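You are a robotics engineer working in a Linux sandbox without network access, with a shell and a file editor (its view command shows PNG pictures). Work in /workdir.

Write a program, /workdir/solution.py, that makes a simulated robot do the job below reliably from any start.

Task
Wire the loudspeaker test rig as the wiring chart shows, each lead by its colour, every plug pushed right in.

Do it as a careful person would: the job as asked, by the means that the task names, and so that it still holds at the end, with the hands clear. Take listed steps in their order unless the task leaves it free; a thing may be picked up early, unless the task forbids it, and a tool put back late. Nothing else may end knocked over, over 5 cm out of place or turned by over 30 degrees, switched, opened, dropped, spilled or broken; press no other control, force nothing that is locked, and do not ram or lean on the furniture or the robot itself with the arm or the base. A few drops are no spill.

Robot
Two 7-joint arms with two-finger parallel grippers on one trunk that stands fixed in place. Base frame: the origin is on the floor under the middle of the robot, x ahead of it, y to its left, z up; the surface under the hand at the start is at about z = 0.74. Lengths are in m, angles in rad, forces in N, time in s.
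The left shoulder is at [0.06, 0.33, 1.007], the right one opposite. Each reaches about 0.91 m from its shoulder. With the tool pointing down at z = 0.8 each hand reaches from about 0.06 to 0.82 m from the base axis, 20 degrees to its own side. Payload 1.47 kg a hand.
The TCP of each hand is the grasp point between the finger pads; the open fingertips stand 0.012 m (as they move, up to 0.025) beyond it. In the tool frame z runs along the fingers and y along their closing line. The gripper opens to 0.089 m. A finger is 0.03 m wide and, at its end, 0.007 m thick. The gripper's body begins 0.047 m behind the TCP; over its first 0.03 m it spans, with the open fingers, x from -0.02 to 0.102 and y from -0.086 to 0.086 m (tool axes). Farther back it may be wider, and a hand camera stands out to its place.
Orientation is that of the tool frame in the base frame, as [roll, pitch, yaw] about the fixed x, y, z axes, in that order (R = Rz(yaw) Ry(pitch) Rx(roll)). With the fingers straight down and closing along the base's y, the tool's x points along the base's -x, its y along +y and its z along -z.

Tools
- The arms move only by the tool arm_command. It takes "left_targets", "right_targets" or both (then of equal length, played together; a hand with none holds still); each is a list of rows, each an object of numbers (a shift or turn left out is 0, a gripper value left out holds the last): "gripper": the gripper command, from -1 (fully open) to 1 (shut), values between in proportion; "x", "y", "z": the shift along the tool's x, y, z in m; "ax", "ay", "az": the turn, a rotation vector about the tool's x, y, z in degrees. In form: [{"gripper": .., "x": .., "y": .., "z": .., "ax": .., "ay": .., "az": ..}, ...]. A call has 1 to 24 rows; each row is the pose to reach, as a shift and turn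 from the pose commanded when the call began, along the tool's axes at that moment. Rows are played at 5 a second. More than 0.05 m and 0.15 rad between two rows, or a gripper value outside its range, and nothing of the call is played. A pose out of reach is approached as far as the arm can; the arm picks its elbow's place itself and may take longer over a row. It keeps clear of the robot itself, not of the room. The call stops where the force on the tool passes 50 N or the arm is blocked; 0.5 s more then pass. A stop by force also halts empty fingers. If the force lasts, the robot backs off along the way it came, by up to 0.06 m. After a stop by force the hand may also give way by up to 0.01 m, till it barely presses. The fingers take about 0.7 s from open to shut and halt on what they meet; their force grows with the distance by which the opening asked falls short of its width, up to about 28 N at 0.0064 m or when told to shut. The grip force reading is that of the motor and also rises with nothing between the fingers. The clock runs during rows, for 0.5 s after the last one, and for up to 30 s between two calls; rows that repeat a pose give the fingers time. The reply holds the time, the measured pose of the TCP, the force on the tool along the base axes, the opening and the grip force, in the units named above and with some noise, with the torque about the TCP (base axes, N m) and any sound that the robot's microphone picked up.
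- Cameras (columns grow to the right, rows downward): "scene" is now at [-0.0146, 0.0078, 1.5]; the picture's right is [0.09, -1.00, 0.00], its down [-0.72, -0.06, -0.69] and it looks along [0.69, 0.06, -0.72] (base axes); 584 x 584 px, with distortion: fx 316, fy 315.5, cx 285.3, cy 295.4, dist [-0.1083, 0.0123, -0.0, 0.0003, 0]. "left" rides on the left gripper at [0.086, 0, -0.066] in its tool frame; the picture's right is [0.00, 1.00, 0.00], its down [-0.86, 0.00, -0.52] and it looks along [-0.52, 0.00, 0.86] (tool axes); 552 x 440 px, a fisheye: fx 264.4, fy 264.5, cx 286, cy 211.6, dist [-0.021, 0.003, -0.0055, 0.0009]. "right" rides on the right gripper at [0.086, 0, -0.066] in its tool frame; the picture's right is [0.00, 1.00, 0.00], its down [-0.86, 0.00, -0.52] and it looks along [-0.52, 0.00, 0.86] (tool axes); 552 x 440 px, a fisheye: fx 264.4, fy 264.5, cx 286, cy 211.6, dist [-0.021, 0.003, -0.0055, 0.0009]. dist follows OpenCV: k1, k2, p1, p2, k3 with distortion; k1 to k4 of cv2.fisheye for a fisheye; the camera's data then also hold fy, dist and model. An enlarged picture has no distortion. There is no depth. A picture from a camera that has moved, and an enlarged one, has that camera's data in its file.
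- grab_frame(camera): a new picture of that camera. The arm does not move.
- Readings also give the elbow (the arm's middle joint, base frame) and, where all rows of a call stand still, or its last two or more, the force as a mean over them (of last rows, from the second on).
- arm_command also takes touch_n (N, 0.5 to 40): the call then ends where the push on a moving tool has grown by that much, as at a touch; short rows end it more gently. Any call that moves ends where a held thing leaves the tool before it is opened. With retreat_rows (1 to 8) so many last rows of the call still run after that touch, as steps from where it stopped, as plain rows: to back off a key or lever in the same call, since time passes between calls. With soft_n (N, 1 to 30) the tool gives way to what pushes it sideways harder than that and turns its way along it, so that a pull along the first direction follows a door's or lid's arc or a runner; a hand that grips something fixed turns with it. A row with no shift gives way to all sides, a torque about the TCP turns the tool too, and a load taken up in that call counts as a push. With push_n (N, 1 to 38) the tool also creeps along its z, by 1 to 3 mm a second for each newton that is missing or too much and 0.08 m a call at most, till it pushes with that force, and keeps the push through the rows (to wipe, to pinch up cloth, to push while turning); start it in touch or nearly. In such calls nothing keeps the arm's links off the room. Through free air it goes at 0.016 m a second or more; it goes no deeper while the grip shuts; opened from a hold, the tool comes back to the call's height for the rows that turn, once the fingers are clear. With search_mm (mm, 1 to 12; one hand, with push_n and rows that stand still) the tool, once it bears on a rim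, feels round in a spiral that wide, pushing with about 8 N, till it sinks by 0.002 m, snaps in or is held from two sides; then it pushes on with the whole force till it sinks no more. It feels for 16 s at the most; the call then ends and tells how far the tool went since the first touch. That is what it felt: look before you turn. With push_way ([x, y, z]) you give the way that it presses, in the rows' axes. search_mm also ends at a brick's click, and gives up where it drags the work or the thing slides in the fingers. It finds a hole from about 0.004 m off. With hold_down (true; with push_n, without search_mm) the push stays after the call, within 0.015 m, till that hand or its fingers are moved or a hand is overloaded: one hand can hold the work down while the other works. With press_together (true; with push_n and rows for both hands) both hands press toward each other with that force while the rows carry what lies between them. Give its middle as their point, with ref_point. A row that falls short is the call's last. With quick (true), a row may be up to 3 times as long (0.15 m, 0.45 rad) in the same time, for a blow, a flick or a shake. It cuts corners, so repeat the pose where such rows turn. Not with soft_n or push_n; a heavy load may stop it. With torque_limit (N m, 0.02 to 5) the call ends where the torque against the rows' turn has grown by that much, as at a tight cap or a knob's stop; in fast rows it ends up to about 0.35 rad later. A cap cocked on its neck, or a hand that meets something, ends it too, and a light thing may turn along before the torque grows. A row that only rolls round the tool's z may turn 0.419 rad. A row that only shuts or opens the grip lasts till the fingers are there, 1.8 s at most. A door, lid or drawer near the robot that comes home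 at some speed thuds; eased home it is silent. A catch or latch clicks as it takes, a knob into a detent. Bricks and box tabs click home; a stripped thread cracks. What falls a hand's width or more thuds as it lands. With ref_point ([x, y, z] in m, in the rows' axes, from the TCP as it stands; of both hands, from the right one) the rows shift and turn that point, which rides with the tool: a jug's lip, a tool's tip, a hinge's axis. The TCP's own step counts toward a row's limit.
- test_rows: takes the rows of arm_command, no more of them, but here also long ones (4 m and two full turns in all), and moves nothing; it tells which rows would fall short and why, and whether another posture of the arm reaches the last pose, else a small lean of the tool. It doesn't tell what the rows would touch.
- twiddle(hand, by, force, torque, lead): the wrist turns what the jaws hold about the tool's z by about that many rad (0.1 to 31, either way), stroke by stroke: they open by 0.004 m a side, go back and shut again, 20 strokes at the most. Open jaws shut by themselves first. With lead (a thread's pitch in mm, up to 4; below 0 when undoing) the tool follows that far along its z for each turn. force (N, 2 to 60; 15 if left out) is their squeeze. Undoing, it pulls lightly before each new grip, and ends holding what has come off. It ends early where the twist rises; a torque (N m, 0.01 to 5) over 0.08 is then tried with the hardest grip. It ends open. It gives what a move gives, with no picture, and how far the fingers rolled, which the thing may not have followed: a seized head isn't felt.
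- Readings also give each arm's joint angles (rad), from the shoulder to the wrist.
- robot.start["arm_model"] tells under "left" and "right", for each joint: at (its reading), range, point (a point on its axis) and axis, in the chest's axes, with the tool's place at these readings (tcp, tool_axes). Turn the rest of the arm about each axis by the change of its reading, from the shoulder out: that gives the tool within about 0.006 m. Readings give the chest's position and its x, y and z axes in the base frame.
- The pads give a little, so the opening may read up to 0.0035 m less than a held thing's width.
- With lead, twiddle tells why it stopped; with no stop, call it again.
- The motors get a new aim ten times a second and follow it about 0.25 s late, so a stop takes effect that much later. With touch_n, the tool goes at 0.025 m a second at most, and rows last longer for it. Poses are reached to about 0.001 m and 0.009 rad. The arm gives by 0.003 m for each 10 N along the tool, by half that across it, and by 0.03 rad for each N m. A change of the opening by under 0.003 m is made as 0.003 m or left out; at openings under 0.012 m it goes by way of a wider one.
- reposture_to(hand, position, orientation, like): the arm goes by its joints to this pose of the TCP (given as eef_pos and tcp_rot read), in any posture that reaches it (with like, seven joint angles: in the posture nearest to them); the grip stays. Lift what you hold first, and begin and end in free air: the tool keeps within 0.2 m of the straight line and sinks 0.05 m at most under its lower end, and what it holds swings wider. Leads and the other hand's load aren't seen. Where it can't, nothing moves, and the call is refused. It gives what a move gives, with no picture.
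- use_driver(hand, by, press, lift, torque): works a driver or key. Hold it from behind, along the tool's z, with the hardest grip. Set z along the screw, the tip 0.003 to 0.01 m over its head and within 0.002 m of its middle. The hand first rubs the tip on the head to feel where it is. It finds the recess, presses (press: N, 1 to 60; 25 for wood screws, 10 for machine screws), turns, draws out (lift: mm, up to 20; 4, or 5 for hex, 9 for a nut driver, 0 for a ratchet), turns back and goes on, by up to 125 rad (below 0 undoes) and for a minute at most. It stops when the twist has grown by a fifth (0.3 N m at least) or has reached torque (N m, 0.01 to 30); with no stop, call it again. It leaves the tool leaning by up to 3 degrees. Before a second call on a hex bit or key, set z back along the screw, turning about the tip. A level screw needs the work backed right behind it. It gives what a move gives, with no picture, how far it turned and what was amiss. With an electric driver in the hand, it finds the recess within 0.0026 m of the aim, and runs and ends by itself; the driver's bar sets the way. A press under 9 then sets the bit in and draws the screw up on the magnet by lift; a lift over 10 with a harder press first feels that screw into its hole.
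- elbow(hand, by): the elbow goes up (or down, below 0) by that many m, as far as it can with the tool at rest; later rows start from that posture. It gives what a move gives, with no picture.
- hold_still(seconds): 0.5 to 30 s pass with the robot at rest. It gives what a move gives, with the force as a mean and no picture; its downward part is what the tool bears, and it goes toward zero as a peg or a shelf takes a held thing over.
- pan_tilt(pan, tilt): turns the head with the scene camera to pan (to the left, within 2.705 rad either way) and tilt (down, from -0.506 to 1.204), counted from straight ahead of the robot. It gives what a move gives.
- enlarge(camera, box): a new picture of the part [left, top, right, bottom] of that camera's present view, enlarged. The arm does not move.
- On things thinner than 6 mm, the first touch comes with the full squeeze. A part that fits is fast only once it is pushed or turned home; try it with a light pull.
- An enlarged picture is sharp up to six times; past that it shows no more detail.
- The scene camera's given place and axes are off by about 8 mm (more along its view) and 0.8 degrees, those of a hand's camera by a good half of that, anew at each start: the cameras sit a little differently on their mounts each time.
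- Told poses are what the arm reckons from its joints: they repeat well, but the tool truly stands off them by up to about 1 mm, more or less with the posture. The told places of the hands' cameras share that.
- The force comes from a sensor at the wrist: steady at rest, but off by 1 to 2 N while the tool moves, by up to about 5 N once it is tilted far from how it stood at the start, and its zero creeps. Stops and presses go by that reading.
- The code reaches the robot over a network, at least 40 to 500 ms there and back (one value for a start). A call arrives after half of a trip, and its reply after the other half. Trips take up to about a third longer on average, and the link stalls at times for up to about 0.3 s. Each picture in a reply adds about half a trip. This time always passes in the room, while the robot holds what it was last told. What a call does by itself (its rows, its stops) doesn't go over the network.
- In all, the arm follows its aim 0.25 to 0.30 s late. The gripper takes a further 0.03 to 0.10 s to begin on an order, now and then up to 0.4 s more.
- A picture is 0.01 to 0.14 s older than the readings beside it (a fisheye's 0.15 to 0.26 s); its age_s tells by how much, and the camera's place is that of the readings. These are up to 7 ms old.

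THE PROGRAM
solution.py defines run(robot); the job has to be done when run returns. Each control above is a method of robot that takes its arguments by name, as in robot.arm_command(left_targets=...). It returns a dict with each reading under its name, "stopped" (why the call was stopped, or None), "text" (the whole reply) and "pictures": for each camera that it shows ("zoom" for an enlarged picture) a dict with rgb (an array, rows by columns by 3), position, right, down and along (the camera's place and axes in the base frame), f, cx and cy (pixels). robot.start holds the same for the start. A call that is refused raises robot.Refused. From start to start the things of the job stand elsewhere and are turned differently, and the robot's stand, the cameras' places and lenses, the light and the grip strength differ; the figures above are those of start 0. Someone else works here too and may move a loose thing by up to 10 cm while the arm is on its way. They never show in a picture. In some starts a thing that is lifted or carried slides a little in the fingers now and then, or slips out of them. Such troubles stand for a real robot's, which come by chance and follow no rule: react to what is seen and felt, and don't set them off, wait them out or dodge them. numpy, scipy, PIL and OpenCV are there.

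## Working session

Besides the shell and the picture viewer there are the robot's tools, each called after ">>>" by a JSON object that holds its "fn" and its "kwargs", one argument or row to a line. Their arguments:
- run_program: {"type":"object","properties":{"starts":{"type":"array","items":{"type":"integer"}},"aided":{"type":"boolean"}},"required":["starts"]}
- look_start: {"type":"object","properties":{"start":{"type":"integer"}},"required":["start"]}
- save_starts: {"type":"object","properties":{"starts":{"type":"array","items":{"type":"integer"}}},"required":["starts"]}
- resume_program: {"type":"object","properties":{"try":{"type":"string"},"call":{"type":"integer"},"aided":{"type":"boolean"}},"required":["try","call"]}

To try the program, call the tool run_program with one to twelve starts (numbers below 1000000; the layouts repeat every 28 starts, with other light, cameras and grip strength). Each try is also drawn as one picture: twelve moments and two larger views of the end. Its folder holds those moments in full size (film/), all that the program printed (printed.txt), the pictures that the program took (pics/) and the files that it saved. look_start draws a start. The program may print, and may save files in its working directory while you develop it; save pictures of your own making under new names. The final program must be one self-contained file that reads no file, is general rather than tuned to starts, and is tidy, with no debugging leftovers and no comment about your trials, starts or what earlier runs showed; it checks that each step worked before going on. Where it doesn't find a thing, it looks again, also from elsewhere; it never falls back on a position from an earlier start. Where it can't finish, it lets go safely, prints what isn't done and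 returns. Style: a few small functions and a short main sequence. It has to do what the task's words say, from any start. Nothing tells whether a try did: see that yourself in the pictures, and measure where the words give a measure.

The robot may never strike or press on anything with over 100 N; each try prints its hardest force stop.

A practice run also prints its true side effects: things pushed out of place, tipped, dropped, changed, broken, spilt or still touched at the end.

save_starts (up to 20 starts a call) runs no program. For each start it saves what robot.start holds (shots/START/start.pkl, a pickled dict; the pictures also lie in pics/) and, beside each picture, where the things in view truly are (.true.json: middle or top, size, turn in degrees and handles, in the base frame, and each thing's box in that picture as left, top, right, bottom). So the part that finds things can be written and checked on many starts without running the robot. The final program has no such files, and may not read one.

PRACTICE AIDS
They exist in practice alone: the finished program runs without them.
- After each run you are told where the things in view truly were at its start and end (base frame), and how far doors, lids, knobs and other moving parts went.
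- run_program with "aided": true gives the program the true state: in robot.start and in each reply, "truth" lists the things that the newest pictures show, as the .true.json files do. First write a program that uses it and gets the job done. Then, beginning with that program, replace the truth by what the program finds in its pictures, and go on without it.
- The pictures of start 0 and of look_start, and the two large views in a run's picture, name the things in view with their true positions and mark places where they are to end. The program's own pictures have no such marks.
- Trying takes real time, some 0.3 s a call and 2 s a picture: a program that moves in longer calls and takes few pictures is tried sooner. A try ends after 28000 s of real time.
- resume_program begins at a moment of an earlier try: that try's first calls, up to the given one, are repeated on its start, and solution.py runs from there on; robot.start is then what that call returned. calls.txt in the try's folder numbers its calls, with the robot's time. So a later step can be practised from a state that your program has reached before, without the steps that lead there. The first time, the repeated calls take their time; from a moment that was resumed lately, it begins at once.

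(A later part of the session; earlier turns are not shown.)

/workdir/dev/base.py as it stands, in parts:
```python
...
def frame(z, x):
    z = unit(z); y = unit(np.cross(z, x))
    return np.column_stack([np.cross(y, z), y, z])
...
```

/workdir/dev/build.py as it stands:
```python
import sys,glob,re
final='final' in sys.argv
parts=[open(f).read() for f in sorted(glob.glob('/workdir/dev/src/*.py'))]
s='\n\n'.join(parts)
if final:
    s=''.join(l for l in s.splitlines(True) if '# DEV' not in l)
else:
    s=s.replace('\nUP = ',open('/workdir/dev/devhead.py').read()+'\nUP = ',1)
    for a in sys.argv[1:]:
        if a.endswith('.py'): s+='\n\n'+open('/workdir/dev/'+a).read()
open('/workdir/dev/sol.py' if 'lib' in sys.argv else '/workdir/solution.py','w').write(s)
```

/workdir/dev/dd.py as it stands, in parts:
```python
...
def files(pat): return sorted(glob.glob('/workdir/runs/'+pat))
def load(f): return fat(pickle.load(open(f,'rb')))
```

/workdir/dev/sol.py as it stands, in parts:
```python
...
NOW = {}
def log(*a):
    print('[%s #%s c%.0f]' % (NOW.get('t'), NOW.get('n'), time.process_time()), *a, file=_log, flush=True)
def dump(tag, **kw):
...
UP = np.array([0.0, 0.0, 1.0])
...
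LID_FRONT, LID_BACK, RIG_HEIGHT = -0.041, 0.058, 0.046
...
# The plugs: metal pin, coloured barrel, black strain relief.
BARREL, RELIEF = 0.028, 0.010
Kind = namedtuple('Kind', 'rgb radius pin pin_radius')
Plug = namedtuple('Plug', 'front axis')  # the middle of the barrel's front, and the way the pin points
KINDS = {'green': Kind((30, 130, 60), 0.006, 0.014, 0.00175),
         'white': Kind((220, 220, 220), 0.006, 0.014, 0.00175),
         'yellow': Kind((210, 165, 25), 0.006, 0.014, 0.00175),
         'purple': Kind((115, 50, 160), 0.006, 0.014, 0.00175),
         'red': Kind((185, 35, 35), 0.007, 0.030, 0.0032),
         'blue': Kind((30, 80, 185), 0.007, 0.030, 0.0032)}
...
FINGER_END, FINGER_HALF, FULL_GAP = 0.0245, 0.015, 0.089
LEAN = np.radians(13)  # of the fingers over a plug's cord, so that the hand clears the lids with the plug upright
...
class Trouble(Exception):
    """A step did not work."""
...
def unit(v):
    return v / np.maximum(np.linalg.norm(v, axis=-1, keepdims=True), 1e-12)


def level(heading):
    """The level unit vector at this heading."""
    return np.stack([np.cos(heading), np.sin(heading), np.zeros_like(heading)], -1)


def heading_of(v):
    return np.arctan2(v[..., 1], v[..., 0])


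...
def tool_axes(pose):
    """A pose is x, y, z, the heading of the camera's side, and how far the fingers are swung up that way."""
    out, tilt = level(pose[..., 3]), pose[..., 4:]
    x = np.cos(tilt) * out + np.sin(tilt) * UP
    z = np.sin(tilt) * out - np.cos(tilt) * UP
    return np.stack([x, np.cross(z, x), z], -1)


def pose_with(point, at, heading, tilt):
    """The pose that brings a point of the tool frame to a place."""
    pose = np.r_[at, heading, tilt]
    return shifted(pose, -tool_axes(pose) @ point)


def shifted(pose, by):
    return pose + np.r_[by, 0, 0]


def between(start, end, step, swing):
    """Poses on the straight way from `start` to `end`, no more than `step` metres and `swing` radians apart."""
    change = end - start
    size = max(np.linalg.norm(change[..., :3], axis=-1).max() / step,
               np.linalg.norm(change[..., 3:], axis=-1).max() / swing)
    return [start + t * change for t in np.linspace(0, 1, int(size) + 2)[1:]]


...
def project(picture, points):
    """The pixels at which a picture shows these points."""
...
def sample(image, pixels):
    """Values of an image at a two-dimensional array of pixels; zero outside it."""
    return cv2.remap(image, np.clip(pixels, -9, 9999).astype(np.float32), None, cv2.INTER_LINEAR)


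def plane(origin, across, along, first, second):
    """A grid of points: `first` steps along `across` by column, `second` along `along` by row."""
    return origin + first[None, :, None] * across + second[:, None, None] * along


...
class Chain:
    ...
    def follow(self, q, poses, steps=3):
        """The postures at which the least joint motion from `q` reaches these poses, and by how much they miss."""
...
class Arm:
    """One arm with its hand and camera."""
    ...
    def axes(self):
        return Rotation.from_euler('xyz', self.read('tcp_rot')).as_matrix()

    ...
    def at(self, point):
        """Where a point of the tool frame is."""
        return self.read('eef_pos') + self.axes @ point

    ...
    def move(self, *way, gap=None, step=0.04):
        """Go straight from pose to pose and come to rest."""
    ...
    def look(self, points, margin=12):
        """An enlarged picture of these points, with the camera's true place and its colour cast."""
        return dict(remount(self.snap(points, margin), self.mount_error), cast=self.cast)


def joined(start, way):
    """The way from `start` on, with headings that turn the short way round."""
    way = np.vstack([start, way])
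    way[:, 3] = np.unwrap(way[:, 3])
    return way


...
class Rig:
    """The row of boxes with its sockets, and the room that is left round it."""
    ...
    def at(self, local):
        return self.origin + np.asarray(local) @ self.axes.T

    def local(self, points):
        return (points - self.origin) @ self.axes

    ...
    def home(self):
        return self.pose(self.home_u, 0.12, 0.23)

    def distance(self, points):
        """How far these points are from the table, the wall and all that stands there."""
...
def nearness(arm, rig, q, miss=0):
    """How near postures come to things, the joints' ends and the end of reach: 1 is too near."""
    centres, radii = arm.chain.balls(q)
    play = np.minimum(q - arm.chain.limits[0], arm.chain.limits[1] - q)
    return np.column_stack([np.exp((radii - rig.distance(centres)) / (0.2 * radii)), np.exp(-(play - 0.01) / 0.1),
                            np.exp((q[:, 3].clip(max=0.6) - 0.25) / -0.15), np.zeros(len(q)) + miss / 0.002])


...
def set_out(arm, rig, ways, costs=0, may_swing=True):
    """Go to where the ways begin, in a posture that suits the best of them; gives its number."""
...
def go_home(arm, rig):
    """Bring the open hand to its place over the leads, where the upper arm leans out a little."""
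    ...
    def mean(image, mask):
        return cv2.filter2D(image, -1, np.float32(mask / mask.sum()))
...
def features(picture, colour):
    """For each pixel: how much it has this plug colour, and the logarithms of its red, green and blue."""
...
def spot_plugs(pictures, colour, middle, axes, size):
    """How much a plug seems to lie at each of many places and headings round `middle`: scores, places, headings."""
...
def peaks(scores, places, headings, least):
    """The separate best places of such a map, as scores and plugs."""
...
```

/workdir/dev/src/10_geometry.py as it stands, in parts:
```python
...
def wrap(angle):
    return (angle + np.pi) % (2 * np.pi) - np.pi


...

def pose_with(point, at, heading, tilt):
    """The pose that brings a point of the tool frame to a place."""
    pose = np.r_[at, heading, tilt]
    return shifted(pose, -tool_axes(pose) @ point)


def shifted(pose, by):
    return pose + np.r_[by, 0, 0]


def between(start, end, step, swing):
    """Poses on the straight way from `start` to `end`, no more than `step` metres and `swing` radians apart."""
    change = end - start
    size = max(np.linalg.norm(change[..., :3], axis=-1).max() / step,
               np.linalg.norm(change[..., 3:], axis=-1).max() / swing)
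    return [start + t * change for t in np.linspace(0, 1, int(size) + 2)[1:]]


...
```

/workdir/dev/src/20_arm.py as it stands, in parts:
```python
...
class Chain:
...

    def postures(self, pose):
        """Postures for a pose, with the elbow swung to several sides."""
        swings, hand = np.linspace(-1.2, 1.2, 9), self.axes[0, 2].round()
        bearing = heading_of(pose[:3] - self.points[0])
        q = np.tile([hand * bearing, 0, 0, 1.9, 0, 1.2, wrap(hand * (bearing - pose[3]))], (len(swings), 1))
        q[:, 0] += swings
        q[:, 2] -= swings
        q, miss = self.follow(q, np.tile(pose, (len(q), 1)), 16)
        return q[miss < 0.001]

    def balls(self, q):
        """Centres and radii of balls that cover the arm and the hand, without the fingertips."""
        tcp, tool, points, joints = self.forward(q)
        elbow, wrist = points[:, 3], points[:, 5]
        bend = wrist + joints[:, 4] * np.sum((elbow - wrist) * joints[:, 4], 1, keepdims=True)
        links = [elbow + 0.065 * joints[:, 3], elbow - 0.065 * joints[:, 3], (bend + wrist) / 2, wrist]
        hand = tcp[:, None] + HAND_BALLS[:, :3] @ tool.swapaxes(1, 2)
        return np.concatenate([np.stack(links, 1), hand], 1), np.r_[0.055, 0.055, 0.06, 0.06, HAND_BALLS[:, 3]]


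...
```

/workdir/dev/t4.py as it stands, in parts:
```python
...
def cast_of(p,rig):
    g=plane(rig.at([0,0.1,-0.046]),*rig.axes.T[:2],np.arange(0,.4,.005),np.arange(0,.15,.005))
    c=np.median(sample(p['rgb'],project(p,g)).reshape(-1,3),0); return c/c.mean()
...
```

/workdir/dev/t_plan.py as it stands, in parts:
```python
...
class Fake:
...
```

View /workdir/view/a.png

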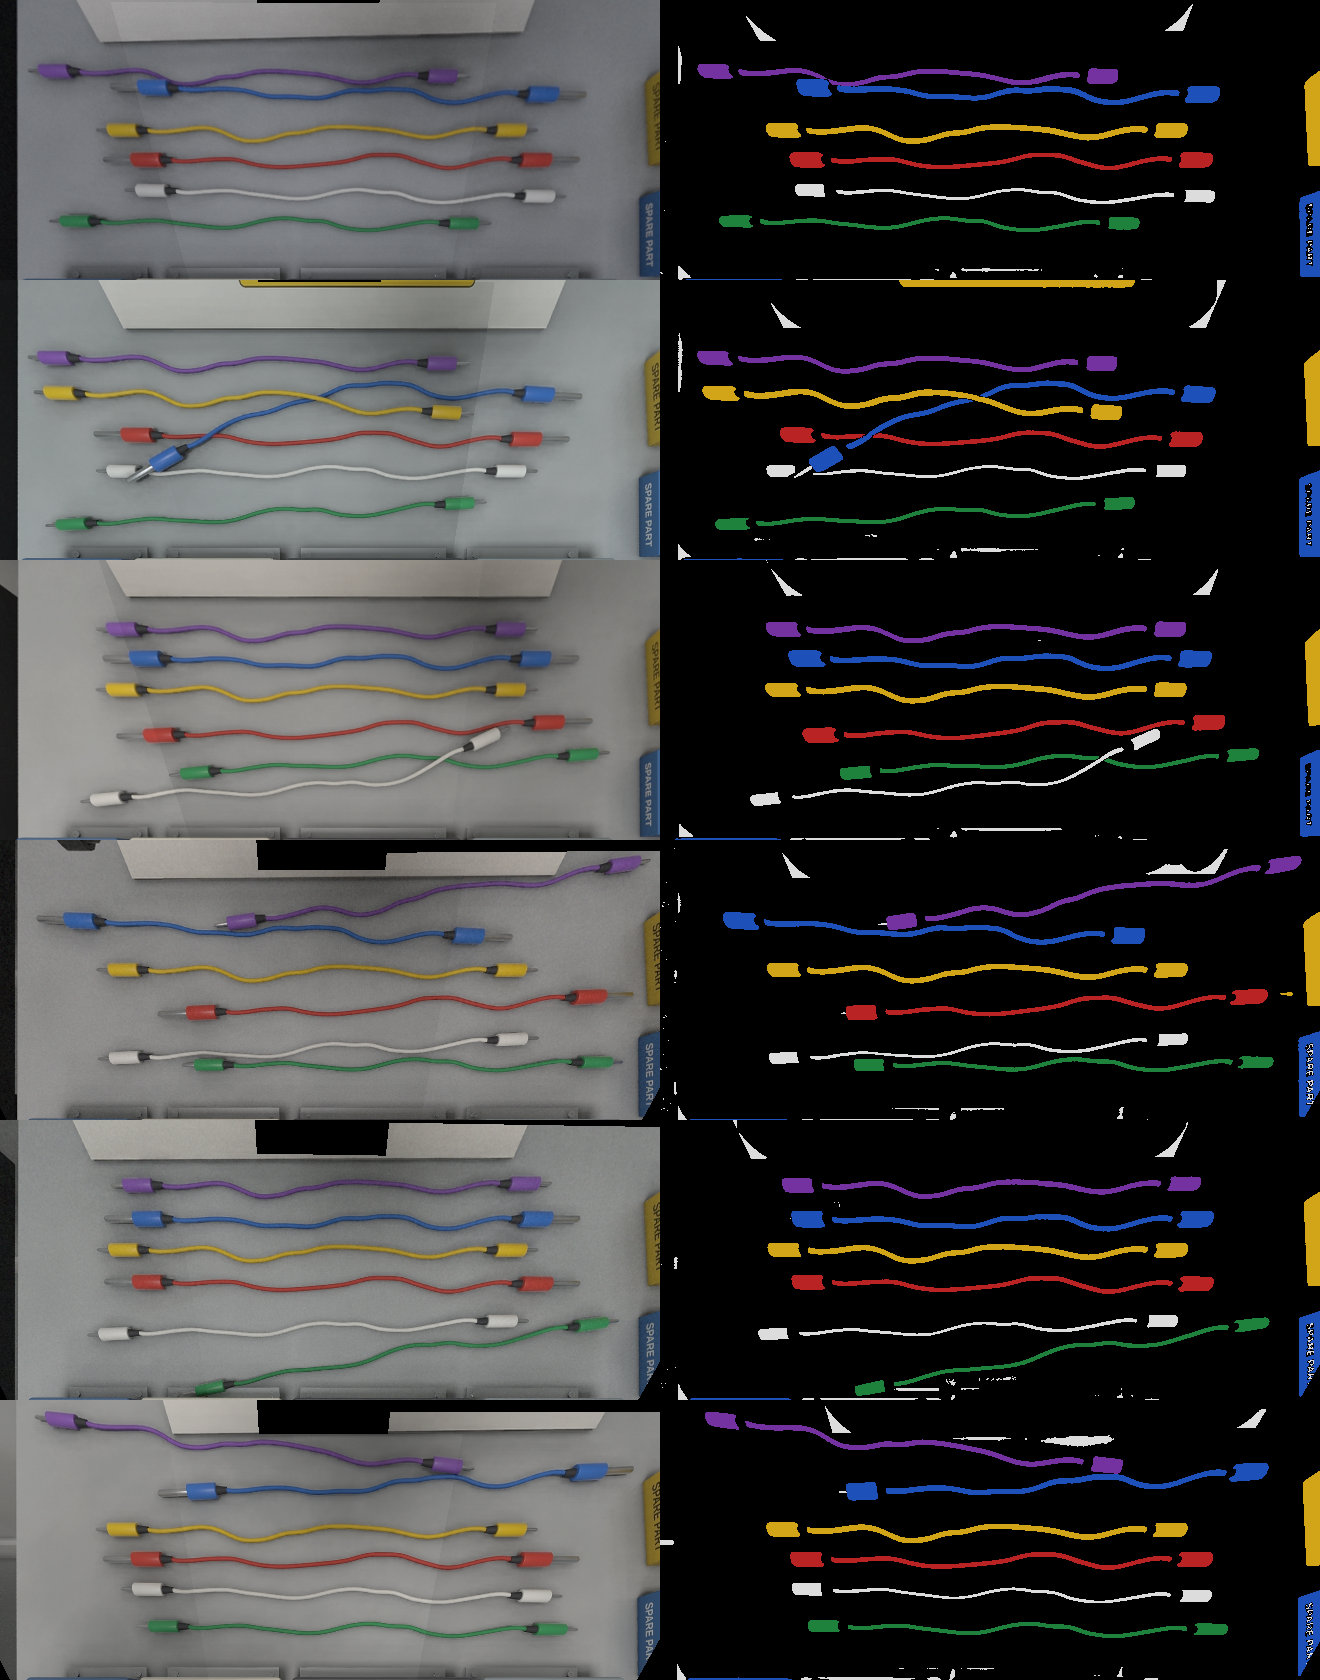

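```bash
cd /workdir/dev; mkdir -p old; cp -r src old/v17; cat > src/60_choose.py <<'E'
# ---------------------------------------------------------------- choosing the next plug and its way

Job = namedtuple('Job', 'colour plug socket tow')
Way = namedtuple('Way', 'home above grasp lifted towed halfway gate seat away risen end')


def nominal_hold(kind):
    """How a plug is meant to lie in the tool frame."""
    axis, below = np.array([-np.cos(LEAN), 0, np.sin(LEAN)]), np.array([np.sin(LEAN), 0, np.cos(LEAN)])
    return Plug([FINGER_HALF, 0, FINGER_END] + 0.033 * axis - (kind.radius - 0.0008) * below, axis)


def grasp_pose(kind, plug):
    return pose_with(nominal_hold(kind).front, plug.front, heading_of(-plug.axis), np.arcsin(-plug.axis[2]) - LEAN)


def seat_pose(hold, socket, heading):
    """The pose at which a plug held like this is upright and right in."""
    return pose_with(hold.front, socket, heading, np.arccos(hold.axis[2]))


def wiring_way(rig, job, heading, bend):
    """From home down to a plug, with it into its socket, and home again."""
    kind = KINDS[job.colour]
    grasp = grasp_pose(kind, job.plug)
    seat = seat_pose(nominal_hold(kind), rig.sockets[job.socket], rig.home[3] + heading)
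    back, above = -level(seat[3]), shifted(grasp, 0.07 * UP)
    towed = shifted(above, job.tow)
    gate = shifted(seat, (kind.pin + 0.03) * UP + 0.035 * back)
    halfway = np.r_[(towed[:3] + gate[:3]) / 2 + 0.015 * UP, seat[3] + bend, 0.3]
    away = shifted(seat, 0.045 * back + 0.03 * UP)
    risen = np.r_[away[:3] + 0.04 * back + 0.08 * UP, away[3], 0.6]
    return Way(rig.home, above, grasp, above, towed, halfway, gate, seat, away, risen, rig.home)


def wiring_ways(rig, job):
    """The ways on which a job may be done, and what speaks against each."""
    choices = list(product(np.radians(np.arange(-45, 61, 15)), (-0.5, 0.3)))
    return [wiring_way(rig, job, *choice) for choice in choices], 0.3 * np.abs(choices)[:, 0]


def survey(arm, rig, u, tilt):
    """Pictures of the table and the boxes from a pose near home, to which the hand comes back."""
    if tilt:
        pose = rig.pose(u, 0.08, 0.23, 0, tilt)
        set_out(arm, rig, [[rig.home, pose]])
        arm.move(pose)
    front, back = (-0.16, 0.16) if tilt else (0.02, 0.33)
    pictures = [arm.look(rig.at([[u, front, -0.04], [u + 0.26, back, -0.04]]), 0) for u in (-0.09, 0.12, 0.33)]
    dump('survey', pictures=pictures, origin=rig.origin, heading=rig.heading)  # DEV
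    if tilt:
        arm.move(rig.home)
    return pictures


def loose_plugs(pictures, rig, colour, count, known=()):
    """Up to `count` plugs that lie behind the boxes, or else on them or before them."""
    found = list(known)
    for v, w, depth in (0.205, -0.038, 0.3), (0.008, 0.008, 0.1), (-0.095, -0.038, 0.1):
        if len(found) < count:
            for score, plug in peaks(*spot_plugs(pictures, colour, rig.at([0.245, v, w]), rig.axes, (0.68, depth)), 0.5):
                taken = [other.front for other in found] + [rig.sockets[i] for i in rig.filled]
                if all(np.linalg.norm((plug.front - place)[:2]) > 0.014 for place in taken):
                    found.append(plug)
                    log('  found', colour, round(float(score), 2), (rig.local(plug.front) * 1000).round()[:2], round(np.degrees(heading_of(plug.axis) - rig.heading)))  # DEV
    return found[:count]


class Table:
    """A map of the leads that lie behind the boxes, with one cell to the millimetre."""
    CORNER, SIZE = np.array([-90, 50]), np.array([680, 300])

    def __init__(self, pictures, rig, plugs):
        self.rig, self.plugs = rig, plugs
        spans = (np.arange(first, first + size) / 1000 for first, size in zip(self.CORNER, self.SIZE))
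        grid = plane(rig.at([0, 0, 0.003 - RIG_HEIGHT]), *rig.axes.T[:2], *spans)
        self.leads, self.covered = {}, {}
        for colour, own in plugs.items():
            seen = np.uint8(np.max([sample(features(p, colour)[..., 0], project(p, grid)) for p in pictures], 0) > 0.4)
            for plug in own:
                self.draw(seen, plug, KINDS[colour].pin, -0.045, 1, 7)
            for other in plugs.keys() - {colour}:
                for plug in plugs[other]:
                    self.draw(seen, plug, KINDS[other].pin, 0, 0, 3)
            pieces = cv2.connectedComponents(seen)[1]
            ends = {self.read(pieces, plug.front - 0.014 * plug.axis) for plug in own}
            self.leads[colour], self.covered[colour] = np.isin(pieces, list(ends - {0})), len(ends) > 1

    def cell(self, points):
        return np.clip(np.rint(self.rig.local(points)[..., :2] * 1000).astype(int) - self.CORNER, 0, self.SIZE - 1)

    def read(self, image, points):
        return image[tuple(self.cell(points).T[::-1])]

    def draw(self, image, plug, first, last, value, width):
        cv2.line(image, *self.cell(plug.front + np.outer([first, last], plug.axis)).tolist(), value, width)

    def room(self, colour):
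        """For each cell, how far the nearest other lead is."""
        others = sum((lead for other, lead in self.leads.items() if other != colour), np.zeros(self.SIZE[::-1]))
        return cv2.distanceTransform(np.uint8(others == 0), cv2.DIST_L2, 3).clip(0, 100) / 1000


def trailed(hold, poses, places):
    """Where a lead's other plug is dragged to while the held one goes through these poses; for many ways at once."""
    for leg in zip(poses, poses[1:]):
        for pose in between(*leg, 0.03, 0.4):
            anchors = pose[:, :3] + tool_axes(pose) @ (hold.front - STIFF_END * hold.axis)
            leash = np.sqrt(np.clip(LEASH ** 2 - (anchors[:, 2:] - places[:, 2:]) ** 2, 0, None))
            reach = (places - anchors) * [1, 1, 0]
            places = places - unit(reach) * np.clip(np.linalg.norm(reach, axis=1, keepdims=True) - leash, 0, None)
    return places


def awkwardness(arm, rig, places):
    """How hard it would be to take plugs at these places."""
    u, v, _ = rig.local(places).T
    reach = np.linalg.norm(places[:, :2] - arm.chain.points[0, :2], axis=1)
    return 80 * np.clip([-0.02 - u, u - 0.48, 0.125 - v, v - 0.255, reach - 0.71], 0, None).sum(0)


def towings(arm, rig, job, other, table, room):
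    """The job with the tows that best leave the lead's other plug where it can be taken, each with its cost."""
    along, socket = unit(job.plug.axis * [1, 1, 0]), rig.sockets[job.socket]
    tows = np.array(list(product(np.arange(-0.08, 0.21, 0.04), (0, 0.04, 0.08, 0.14), (0, 0.08, 0.14, 0.2))))
    jobs = [job._replace(tow=tow) for tow in tows @ [along, rig.axes[:, 1], UP]]
    ways = Way(*np.array([joined(rig.home, wiring_way(rig, job, 0, 0))[1:] for job in jobs]).swapaxes(0, 1))
    over = ways.seat + [0, 0, KINDS[job.colour].pin + 0.022, 0, 0]
    places = trailed(nominal_hold(KINDS[job.colour]), [ways.lifted, ways.towed, ways.halfway, ways.gate, over],
                     np.tile(other.front, (len(jobs), 1)))
    slack = np.clip(0.25 - np.linalg.norm((places - socket)[:, :2], axis=1), 0, None)
    pushed = places + slack[:, None] * other.axis
    costs = (3 * np.linalg.norm(tows, axis=1) + 15 * slack + 80 * np.clip(0.025 - table.read(room, places), 0, None)
             + np.maximum(awkwardness(arm, rig, places), awkwardness(arm, rig, pushed)))
    _, miss = arm.chain.follow(np.tile(arm.read('joint angles'), (len(jobs), 1)), ways.towed, 16)
    usable = np.flatnonzero((miss < 0.001) & (rig.distance(ways.towed[:, :3]) > 0.05))
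    NOW.setdefault('trail', {}).update({id(jobs[k].tow): (rig.local(places[k]) * 1000).round()[:2] for k in usable})  # DEV
    return [(costs[k], jobs[k]) for k in usable[np.argsort(costs[usable])[:3]]]


def possible_jobs(arm, rig, table, colour, sockets, failures):
    """The jobs that a lead offers, with their costs: half-done leads first, then those on top and in front."""
    plugs, room = sorted(table.plugs[colour], key=lambda plug: rig.local(plug.front)[0]), table.room(colour)
    for (k, plug), (n, socket) in product(enumerate(plugs), enumerate(sockets)):
        job = Job(colour, plug, socket, np.zeros(3))
        beside = plug.front + np.array([along * plug.axis + aside * np.cross(UP, plug.axis)
                                        for along, aside in product((-0.008, -0.018, -0.028), (-0.013, 0.013))])
        cost = 10 * len(sockets) + 30 * np.mean([rig.local(p.front)[1] for p in plugs]) + 8 * table.covered[colour]
        cost += 500 * np.clip(0.007 - table.read(room, beside).min(), 0, None)
        cost += 3 * failures[colour] + 2 * failures[colour, socket]
        if len(plugs) < 2:
            yield cost + 10 * (len(sockets) - 1), job
        else:  # a lead whose ends change sides loops down over the sockets beside it
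            yield from ((cost + 4 * (k != n) + more, job)
                        for more, job in towings(arm, rig, job, plugs[1 - k], table, room))


def choose(arm, rig, wiring, failures):
    """Look round, choose the next job and take up a posture for it."""
    empty = {colour: [socket for socket in sockets if socket not in rig.filled] for colour, sockets in wiring.items()}
    plugs, views = {colour: [] for colour, sockets in empty.items() if sockets}, []
    for u, tilt in (0, 0), (0.16, 0.4), (0.34, 0.4):
        if any(len(found) < len(empty[colour]) for colour, found in plugs.items()):
            views.append(survey(arm, rig, u, tilt))
            plugs = {colour: loose_plugs(views[-1], rig, colour, len(empty[colour]), found)
                     for colour, found in plugs.items()}
    table = Table(views[0], rig, plugs)
    jobs = sorted((job for colour in plugs for job in possible_jobs(arm, rig, table, colour, empty[colour], failures)),
                  key=lambda job: job[0])
    log('  covered', [c for c in plugs if table.covered[c]], 'jobs', [(round(c, 1), j.colour[0], round(rig.local(j.plug.front)[0] * 1000), j.socket) for c, j in jobs[:10]])  # DEV
    for first in range(0, len(jobs), 4):
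        options = [(job, way, cost + more) for cost, job in jobs[first:first + 4]
                   for way, more in zip(*wiring_ways(rig, job))]
        some, ways, costs = zip(*options)
        with suppress(Trouble):
            return some[set_out(arm, rig, ways, np.array(costs))]
    raise Trouble('no plug was found within reach')
E
python3 - <<'E'
import re
p='/workdir/dev/src/00_head.py'; s=open(p).read()
s=s.replace("BARREL, RELIEF = 0.028, 0.010\n","BARREL = 0.028\nSTIFF_END, LEASH = 0.09, 0.32  # a lead drags like a stiff end with a string on it\n")
open(p,'w').write(s)
E
grep -n RELIEF src/*.py; grep -h gripped ../runs/017_start1/log.txt | cut -c1-70 | head -6
cat > t15.py <<'E'
from t_plan import *
from t4 import load,files,cast_of
import sol,sys
V='-v' in sys.argv
sol.log=(lambda *a:print(*a) if 'covered' in a[0] else None) if V else (lambda *a:None)
W={'green':[1,5],'white':[0,2],'yellow':[3,9],'purple':[4,6],'red':[8,11],'blue':[7,10]}
for a in [x for x in sys.argv[1:] if x[0]!='-']:
    n=int(a.split('start')[1])%28
    if a.startswith('010'):
        d=load(files(f'{a}/d*home.pkl')[0]); rig=Rig(d['origin'],d['heading']); cast=cast_of(d['pictures'][3],rig); P=[dict(p,cast=cast) for p in d['pictures'][:3]]
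    else:
        d=load(files(f'{a}/d*survey.pkl')[0]); rig=Rig(d['origin'],d['heading']); P=d['pictures']
    rig.chart=np.array([0.0,0.30,-0.046]),0.45
    f=Fake(n); arm=Arm(f,'right' if n in(0,18) else 'left'); go_home(arm,rig)
    sol.survey=lambda *a:P
    keep=sol.loose_plugs; cache={}
    def lp(p,r,c,k,known=()):
        if c not in cache: cache[c]=keep(p,r,c,k)
        return cache[c]
    sol.loose_plugs=lp
    print('==',a)
    for k in range(6):
        t=time.time()
        try: job=choose(arm,rig,W,Counter())
        except Trouble as e: print(e); break
        print('  ',job.colour,(rig.local(job.plug.front)*1000).round()[:2],'s',job.socket,'tow',(job.tow@rig.axes*1000).round(),'trail',NOW['trail'].get(id(job.tow)),'cost %.1f'%NOW['cost'][0],'%.0fs'%(time.time()-t))
        rig.filled|=set(W[job.colour])
    sol.loose_plugs=keep
E
python3 build.py lib; python3 t15.py 017_start3 017_start8 017_start15 017_start5 010_start12 010_start20 010_start0
```

```text
[72.6 #34 c20]   gripped 0.0121 28.0 [ 0.  -0.4 -0.1]
[122.3 #67 c25]   gripped 0.0116 27.9 [ 0.3  0.  -1. ]
[169.9 #99 c30]   gripped 0.0121 27.5 [-0.1  0.  -0.7]
[235.2 #144 c35]   gripped 0.0121 28.3 [ 0.   0.3 -0.3]
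[285.9 #178 c38]   gripped 0.0139 27.4 [-0.3 -0.2 -0.7]
[342.5 #218 c42]   gripped 0.0136 27.8 [-0.1  0.1 -0.5]Traceback (most recent call last):
  File "/workdir/dev/t15.py", line 14, in <module>
    f=Fake(n); arm=Arm(f,'right' if n in(0,18) else 'left'); go_home(arm,rig)
                                                             ~~~~~~~^^^^^^^^^
  File "/workdir/dev/sol.py", line 459, in go_home
    arm.move(ways[set_out(arm, rig, ways, np.arange(3), may_swing=False)][1])
    ~~~~~~~~^^^^^^^^^^^^^^^^^^^^^^^^^^^^^^^^^^^^^^^^^^^^^^^^^^^^^^^^^^^^^^^^^
  File "/workdir/dev/sol.py", line 294, in move
    log('   move', self.side, len(part), 'off', ((self.pose - part[-1])[:3] * 1000).round(1), 'q', self.read('joint angles').round(2), 'elbow', self.read('elbow').round(2), 'unforeseen', np.abs(q[0] - self.read('joint angles')).max().round(2), 'near', NOW['near'](self))  # DEV
                                                                                                                                                                                                                                                            ~~~^^^^^^^^
KeyError: 'near'
```

```bash
cd /workdir/dev; sed -i "s/^V='-v' in sys.argv/V='-v' in sys.argv; NOW['near']=lambda a:0/" t15.py; python3 t15.py 017_start3 017_start8 017_start15 017_start5 010_start12 010_start20 010_start0
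```

```text
== 017_start3
   green [-31.  99.] s 1 tow [  0. 140.  80.] trail [282. 118.] cost 25.0 5s
   white [ 21. 129.] s 0 tow [-40.  80.  80.] trail [243. 128.] cost 25.2 2s
   red [ 43. 179.] s 8 tow [-200.    0.  200.] trail [126. 164.] cost 26.5 2s
   yellow [ 21. 207.] s 3 tow [0. 0. 0.] trail [345. 174.] cost 26.6 1s
   blue [ 45. 237.] s 7 tow [0. 0. 0.] trail [432. 228.] cost 27.4 1s
   purple [ 25. 269.] s 4 tow [0. 0. 0.] trail [339. 215.] cost 28.6 1s
== 017_start8
   green [-27.  92.] s 1 tow [ -0. 140.  80.] trail [279. 124.] cost 24.4 6s
   yellow [-39. 226.] s 3 tow [-0. 80. 80.] trail [314. 207.] cost 27.4 2s
   purple [365. 253.] s 6 tow [40.  0.  0.] trail [ 87. 209.] cost 28.5 2s
   red [449. 179.] s 11 tow [0. 0. 0.] trail [233. 123.] cost 34.3 2s
   white [433. 147.] s 2 tow [ 40.  80. 200.] trail [218. 179.] cost 34.1 2s
   blue [ 67. 151.] s 7 tow [0. 0. 0.] trail [433. 206.] cost 34.0 1s
== 017_start15
   white [ 5. 96.] s 0 tow [-39. 132. 200.] trail [194. 180.] cost 26.3 6s
   red [ 59. 163.] s 8 tow [-200.    0.  200.] trail [125. 163.] cost 26.2 2s
   yellow [ 21. 207.] s 3 tow [0. 0. 0.] trail [345. 174.] cost 26.6 2s
   blue [ 45. 237.] s 7 tow [0. 0. 0.] trail [432. 228.] cost 27.4 2s
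   purple [ 21. 267.] s 4 tow [0. 0. 0.] trail [338. 215.] cost 28.5 1s
   green [ 93. 122.] s 1 tow [-39. 132.   0.] trail [278. 126.] cost 33.0 1s
== 017_start5
   white [-25. 131.] s 0 tow [-40.  80.  80.] trail [237. 139.] cost 25.2 6s
   green [105. 109.] s 1 tow [-80. 140.  80.] trail [278. 126.] cost 24.5 2s
   red [ 81. 177.] s 8 tow [-200.    0.  200.] trail [143. 176.] cost 26.7 2s
   yellow [ 21. 207.] s 3 tow [0. 0. 0.] trail [345. 174.] cost 26.7 2s
   blue [ 43. 237.] s 7 tow [0. 0. 0.] trail [431. 229.] cost 27.4 1s
   purple [ 21. 265.] s 4 tow [0. 0. 0.] trail [339. 214.] cost 28.5 1s
== 010_start12
   white [ 25. 121.] s 0 tow [ -0. 140. 140.] trail [238. 138.] cost 25.2 6s
   green [105. 113.] s 1 tow [-80. 140.  80.] trail [278. 127.] cost 24.5 2s
   red [511. 181.] s 11 tow [-40.  40.   0.] trail [235. 127.] cost 26.2 2s
   yellow [ 21. 207.] s 3 tow [0. 0. 0.] trail [345. 174.] cost 26.7 1s
   blue [-21. 258.] s 7 tow [0. 0. 0.] trail [380. 241.] cost 27.8 1s
   purple [137. 252.] s 4 tow [0. 0. 0.] trail [356. 199.] cost 28.8 1s
== 010_start20
   white [ 15. 122.] s 0 tow [-39.  72.  80.] trail [245. 124.] cost 25.2 5s
   red [457. 173.] s 11 tow [40. -0.  0.] trail [236. 128.] cost 26.2 2s
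   green [511. 136.] s 5 tow [ -0. 140. 200.] trail [285. 156.] cost 26.6 2s
   yellow [ 21. 207.] s 3 tow [0. 0. 0.] trail [345. 174.] cost 26.7 2s
   blue [ 45. 237.] s 7 tow [0. 0. 0.] trail [432. 228.] cost 27.4 1s
   purple [ 33. 271.] s 4 tow [0. 0. 0.] trail [339. 214.] cost 28.8 1s
== 010_start0
   green [ 61. 111.] s 1 tow [-160.   80.    0.] trail [265. 122.] cost 24.6 6s
   white [ 45. 149.] s 0 tow [-80.  80.   0.] trail [243. 128.] cost 25.1 2s
   yellow [ 21. 207.] s 3 tow [-80.  80.  80.] trail [296. 218.] cost 27.6 2s
   blue [ 97. 245.] s 7 tow [-120.    0.  200.] trail [239. 252.] cost 29.3 2s
no plug was found within reach
```

```bash
cd /workdir/dev; python3 - <<'E'
p='src/20_arm.py'; s=open(p).read()
a=s.index("    def postures(self, pose):"); b=s.index("    def balls(self, q):")
s=s[:a]+'''    def reach(self, poses, swings=0):
        """Postures for these poses, with the elbow swung to the side by so much, and by how much they miss."""
        hand, bearings = self.axes[0, 2].round(), heading_of(poses[:, :3] - self.points[0])
        q = np.tile([0, 0, 0, 1.9, 0, 1.2, 0], (len(poses), 1))
        q[:, 0], q[:, 2], q[:, 6] = hand * bearings + swings, -swings, wrap(hand * (bearings - poses[:, 3]))
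        return self.follow(q, poses, 16)

    def postures(self, pose):
        """Postures for a pose, with the elbow swung to several sides."""
        q, miss = self.reach(np.tile(pose, (9, 1)), np.linspace(-1.2, 1.2, 9))
        return q[miss < 0.001]

'''+s[b:]
open(p,'w').write(s)
p='src/10_geometry.py'; s=open(p).read()
a=s.index("def pose_with("); b=s.index("def between(")
s=s[:a]+'''def pose_with(point, at, heading, tilt):
    """The pose that brings a point of the tool frame to a place."""
    pose = np.concatenate([at, np.stack(np.broadcast_arrays(heading, tilt), -1)], -1)
    pose[..., :3] -= tool_axes(pose) @ point
    return pose


def shifted(pose, by):
    return pose + np.r_[by, 0, 0]


'''+s[b:]
open(p,'w').write(s)
p='src/60_choose.py'; s=open(p).read()
s=s.replace("np.arcsin(-plug.axis[2]) - LEAN)","np.arcsin(-plug.axis[..., 2]) - LEAN)")
a=s.index("def awkwardness("); b=s.index("def possible_jobs(")
s=s[:a]+'''def awkwardness(arm, rig, kind, plugs):
    """How hard it would be to take each of these plugs."""
    q, miss = arm.chain.reach(grasp_pose(kind, plugs))
    near = nearness(arm, rig, q, miss)[:, 4:].max(1).clip(0, 3)
    return near + 80 * np.clip(-0.035 - rig.local(plugs.front)[:, 0], 0, None)


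def towings(arm, rig, job, other, table, room):
    """The job with the tows that best leave the lead's other plug where it can be taken, each with its cost."""
    kind, along, socket = KINDS[job.colour], unit(job.plug.axis * [1, 1, 0]), rig.sockets[job.socket]
    tows = np.array(list(product(np.arange(-0.08, 0.21, 0.04), (0, 0.04, 0.08, 0.14), (0, 0.08, 0.14, 0.2))))
    jobs = [job._replace(tow=tow) for tow in tows @ [along, rig.axes[:, 1], UP]]
    ways = Way(*np.array([joined(rig.home, wiring_way(rig, job, 0, 0))[1:] for job in jobs]).swapaxes(0, 1))
    poses = [ways.lifted, ways.towed, ways.halfway, ways.gate, shifted(ways.seat, (kind.pin + 0.022) * UP)]
    places = trailed(nominal_hold(kind), poses, np.tile(other.front, (len(jobs), 1)))
    outward, moved = (places - socket) * [1, 1, 0], np.linalg.norm(places - other.front, axis=1, keepdims=True)
    slack = np.clip(0.25 - np.linalg.norm(outward, axis=1, keepdims=True), 0, None)
    axes = unit(other.axis + 30 * moved * unit(outward))
    outcomes = [places + slack * other.axis, places + 0.1 * moved * other.axis, places - 0.1 * moved * rig.axes[:, 1]]
    costs = 3 * np.linalg.norm(tows, axis=1) + 15 * slack[:, 0] + 3 * (outward @ other.axis < 0)
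    costs += sum(awkwardness(arm, rig, kind, Plug(place, axes)) for place in outcomes)
    costs += 80 * np.clip(0.025 - table.read(room, places), 0, None)
    usable = np.flatnonzero(nearness(arm, rig, *arm.chain.reach(ways.towed))[:, 4:].max(1) < 1)
    NOW.setdefault('trail', {}).update({id(jobs[k].tow): (rig.local(places[k]) * 1000).round()[:2] for k in usable})  # DEV
    return [(costs[k], jobs[k]) for k in usable[np.argsort(costs[usable])[:3]]]


'''+s[b:]
open(p,'w').write(s)
E
python3 build.py lib; python3 t15.py 017_start3 017_start8 017_start15 017_start5 010_start12 010_start20 010_start0
```

```text
== 017_start3
   green [379. 107.] s 5 tow [-80.   0.   0.] trail [-25.  97.] cost 24.1 7s
   white [ 21. 129.] s 0 tow [-80.  40.   0.] trail [246. 122.] cost 25.6 4s
   red [ 43. 179.] s 8 tow [0. 0. 0.] trail [445. 177.] cost 26.6 3s
   yellow [ 21. 207.] s 3 tow [0. 0. 0.] trail [345. 174.] cost 26.9 2s
   blue [ 45. 237.] s 7 tow [0. 0. 0.] trail [432. 228.] cost 27.7 2s
   purple [ 25. 269.] s 4 tow [0. 0. 0.] trail [339. 215.] cost 28.9 1s
== 017_start8
   green [383. 115.] s 5 tow [-80.  -0.   0.] trail [-26.  92.] cost 24.0 7s
   yellow [-39. 226.] s 3 tow [-0. 80. 80.] trail [314. 207.] cost 27.7 3s
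   purple [-47. 259.] s 4 tow [-80.  40.  80.] trail [243. 263.] cost 28.8 3s
   red [449. 179.] s 11 tow [0. 0. 0.] trail [233. 123.] cost 34.8 2s
   white [433. 147.] s 2 tow [-40. 140.  80.] trail [ 53. 155.] cost 36.6 2s
   blue [ 67. 151.] s 7 tow [0. 0. 0.] trail [433. 206.] cost 34.3 1s
== 017_start15
   white [ 5. 96.] s 0 tow [-39. 132. 200.] trail [194. 180.] cost 26.6 8s
   red [ 59. 163.] s 8 tow [0. 0. 0.] trail [461. 175.] cost 26.2 3s
   yellow [ 21. 207.] s 3 tow [0. 0. 0.] trail [345. 174.] cost 26.9 3s
   blue [ 45. 237.] s 7 tow [0. 0. 0.] trail [432. 228.] cost 27.7 2s
   purple [ 21. 267.] s 4 tow [0. 0. 0.] trail [338. 215.] cost 28.8 2s
   green [ 93. 122.] s 1 tow [-78.  64.  80.] trail [277. 127.] cost 33.5 1s
== 017_start5
   white [-25. 131.] s 0 tow [-40.  80.  80.] trail [237. 139.] cost 25.5 7s
   green [105. 109.] s 1 tow [-40. 140. 140.] trail [277. 129.] cost 24.9 3s
   red [ 81. 177.] s 8 tow [0. 0. 0.] trail [481. 172.] cost 26.2 3s
   yellow [ 21. 207.] s 3 tow [0. 0. 0.] trail [345. 174.] cost 27.0 2s
   blue [ 43. 237.] s 7 tow [0. 0. 0.] trail [431. 229.] cost 27.8 2s
   purple [ 21. 265.] s 4 tow [0. 0. 0.] trail [339. 214.] cost 28.7 1s
== 010_start12
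   white [ 25. 121.] s 0 tow [ -0. 140. 140.] trail [238. 138.] cost 25.6 7s
   green [105. 113.] s 1 tow [-40. 140. 140.] trail [276. 130.] cost 25.0 4s
   red [ 97. 165.] s 8 tow [40. -0.  0.] trail [502. 180.] cost 26.0 3s
   yellow [ 21. 207.] s 3 tow [0. 0. 0.] trail [345. 174.] cost 27.0 2s
   blue [-21. 258.] s 7 tow [0. 0. 0.] trail [380. 241.] cost 28.1 2s
   purple [137. 252.] s 4 tow [0. 0. 0.] trail [356. 199.] cost 29.1 1s
== 010_start20
   white [ 15. 122.] s 0 tow [-39.  72.  80.] trail [245. 124.] cost 25.5 7s
   red [ 45. 175.] s 8 tow [0. 0. 0.] trail [447. 173.] cost 26.5 4s
   yellow [ 21. 207.] s 3 tow [0. 0. 0.] trail [345. 174.] cost 26.9 3s
   blue [ 45. 237.] s 7 tow [0. 0. 0.] trail [432. 228.] cost 27.7 2s
   purple [ 33. 271.] s 4 tow [0. 0. 0.] trail [339. 214.] cost 29.1 2s
   green [511. 136.] s 1 tow [ -0.  80. 200.] trail [268. 124.] cost 32.2 1s
== 010_start0
   green [ 61. 111.] s 1 tow [-40. 140.  80.] trail [281. 120.] cost 25.0 7s
   white [ 45. 149.] s 0 tow [-80.  80.   0.] trail [243. 128.] cost 25.5 3s
   yellow [ 21. 207.] s 3 tow [-80.  80.  80.] trail [296. 218.] cost 27.8 3s
   blue [ 97. 245.] s 7 tow [40. -0.  0.] trail [449. 219.] cost 29.2 3s
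no plug was found within reach
```

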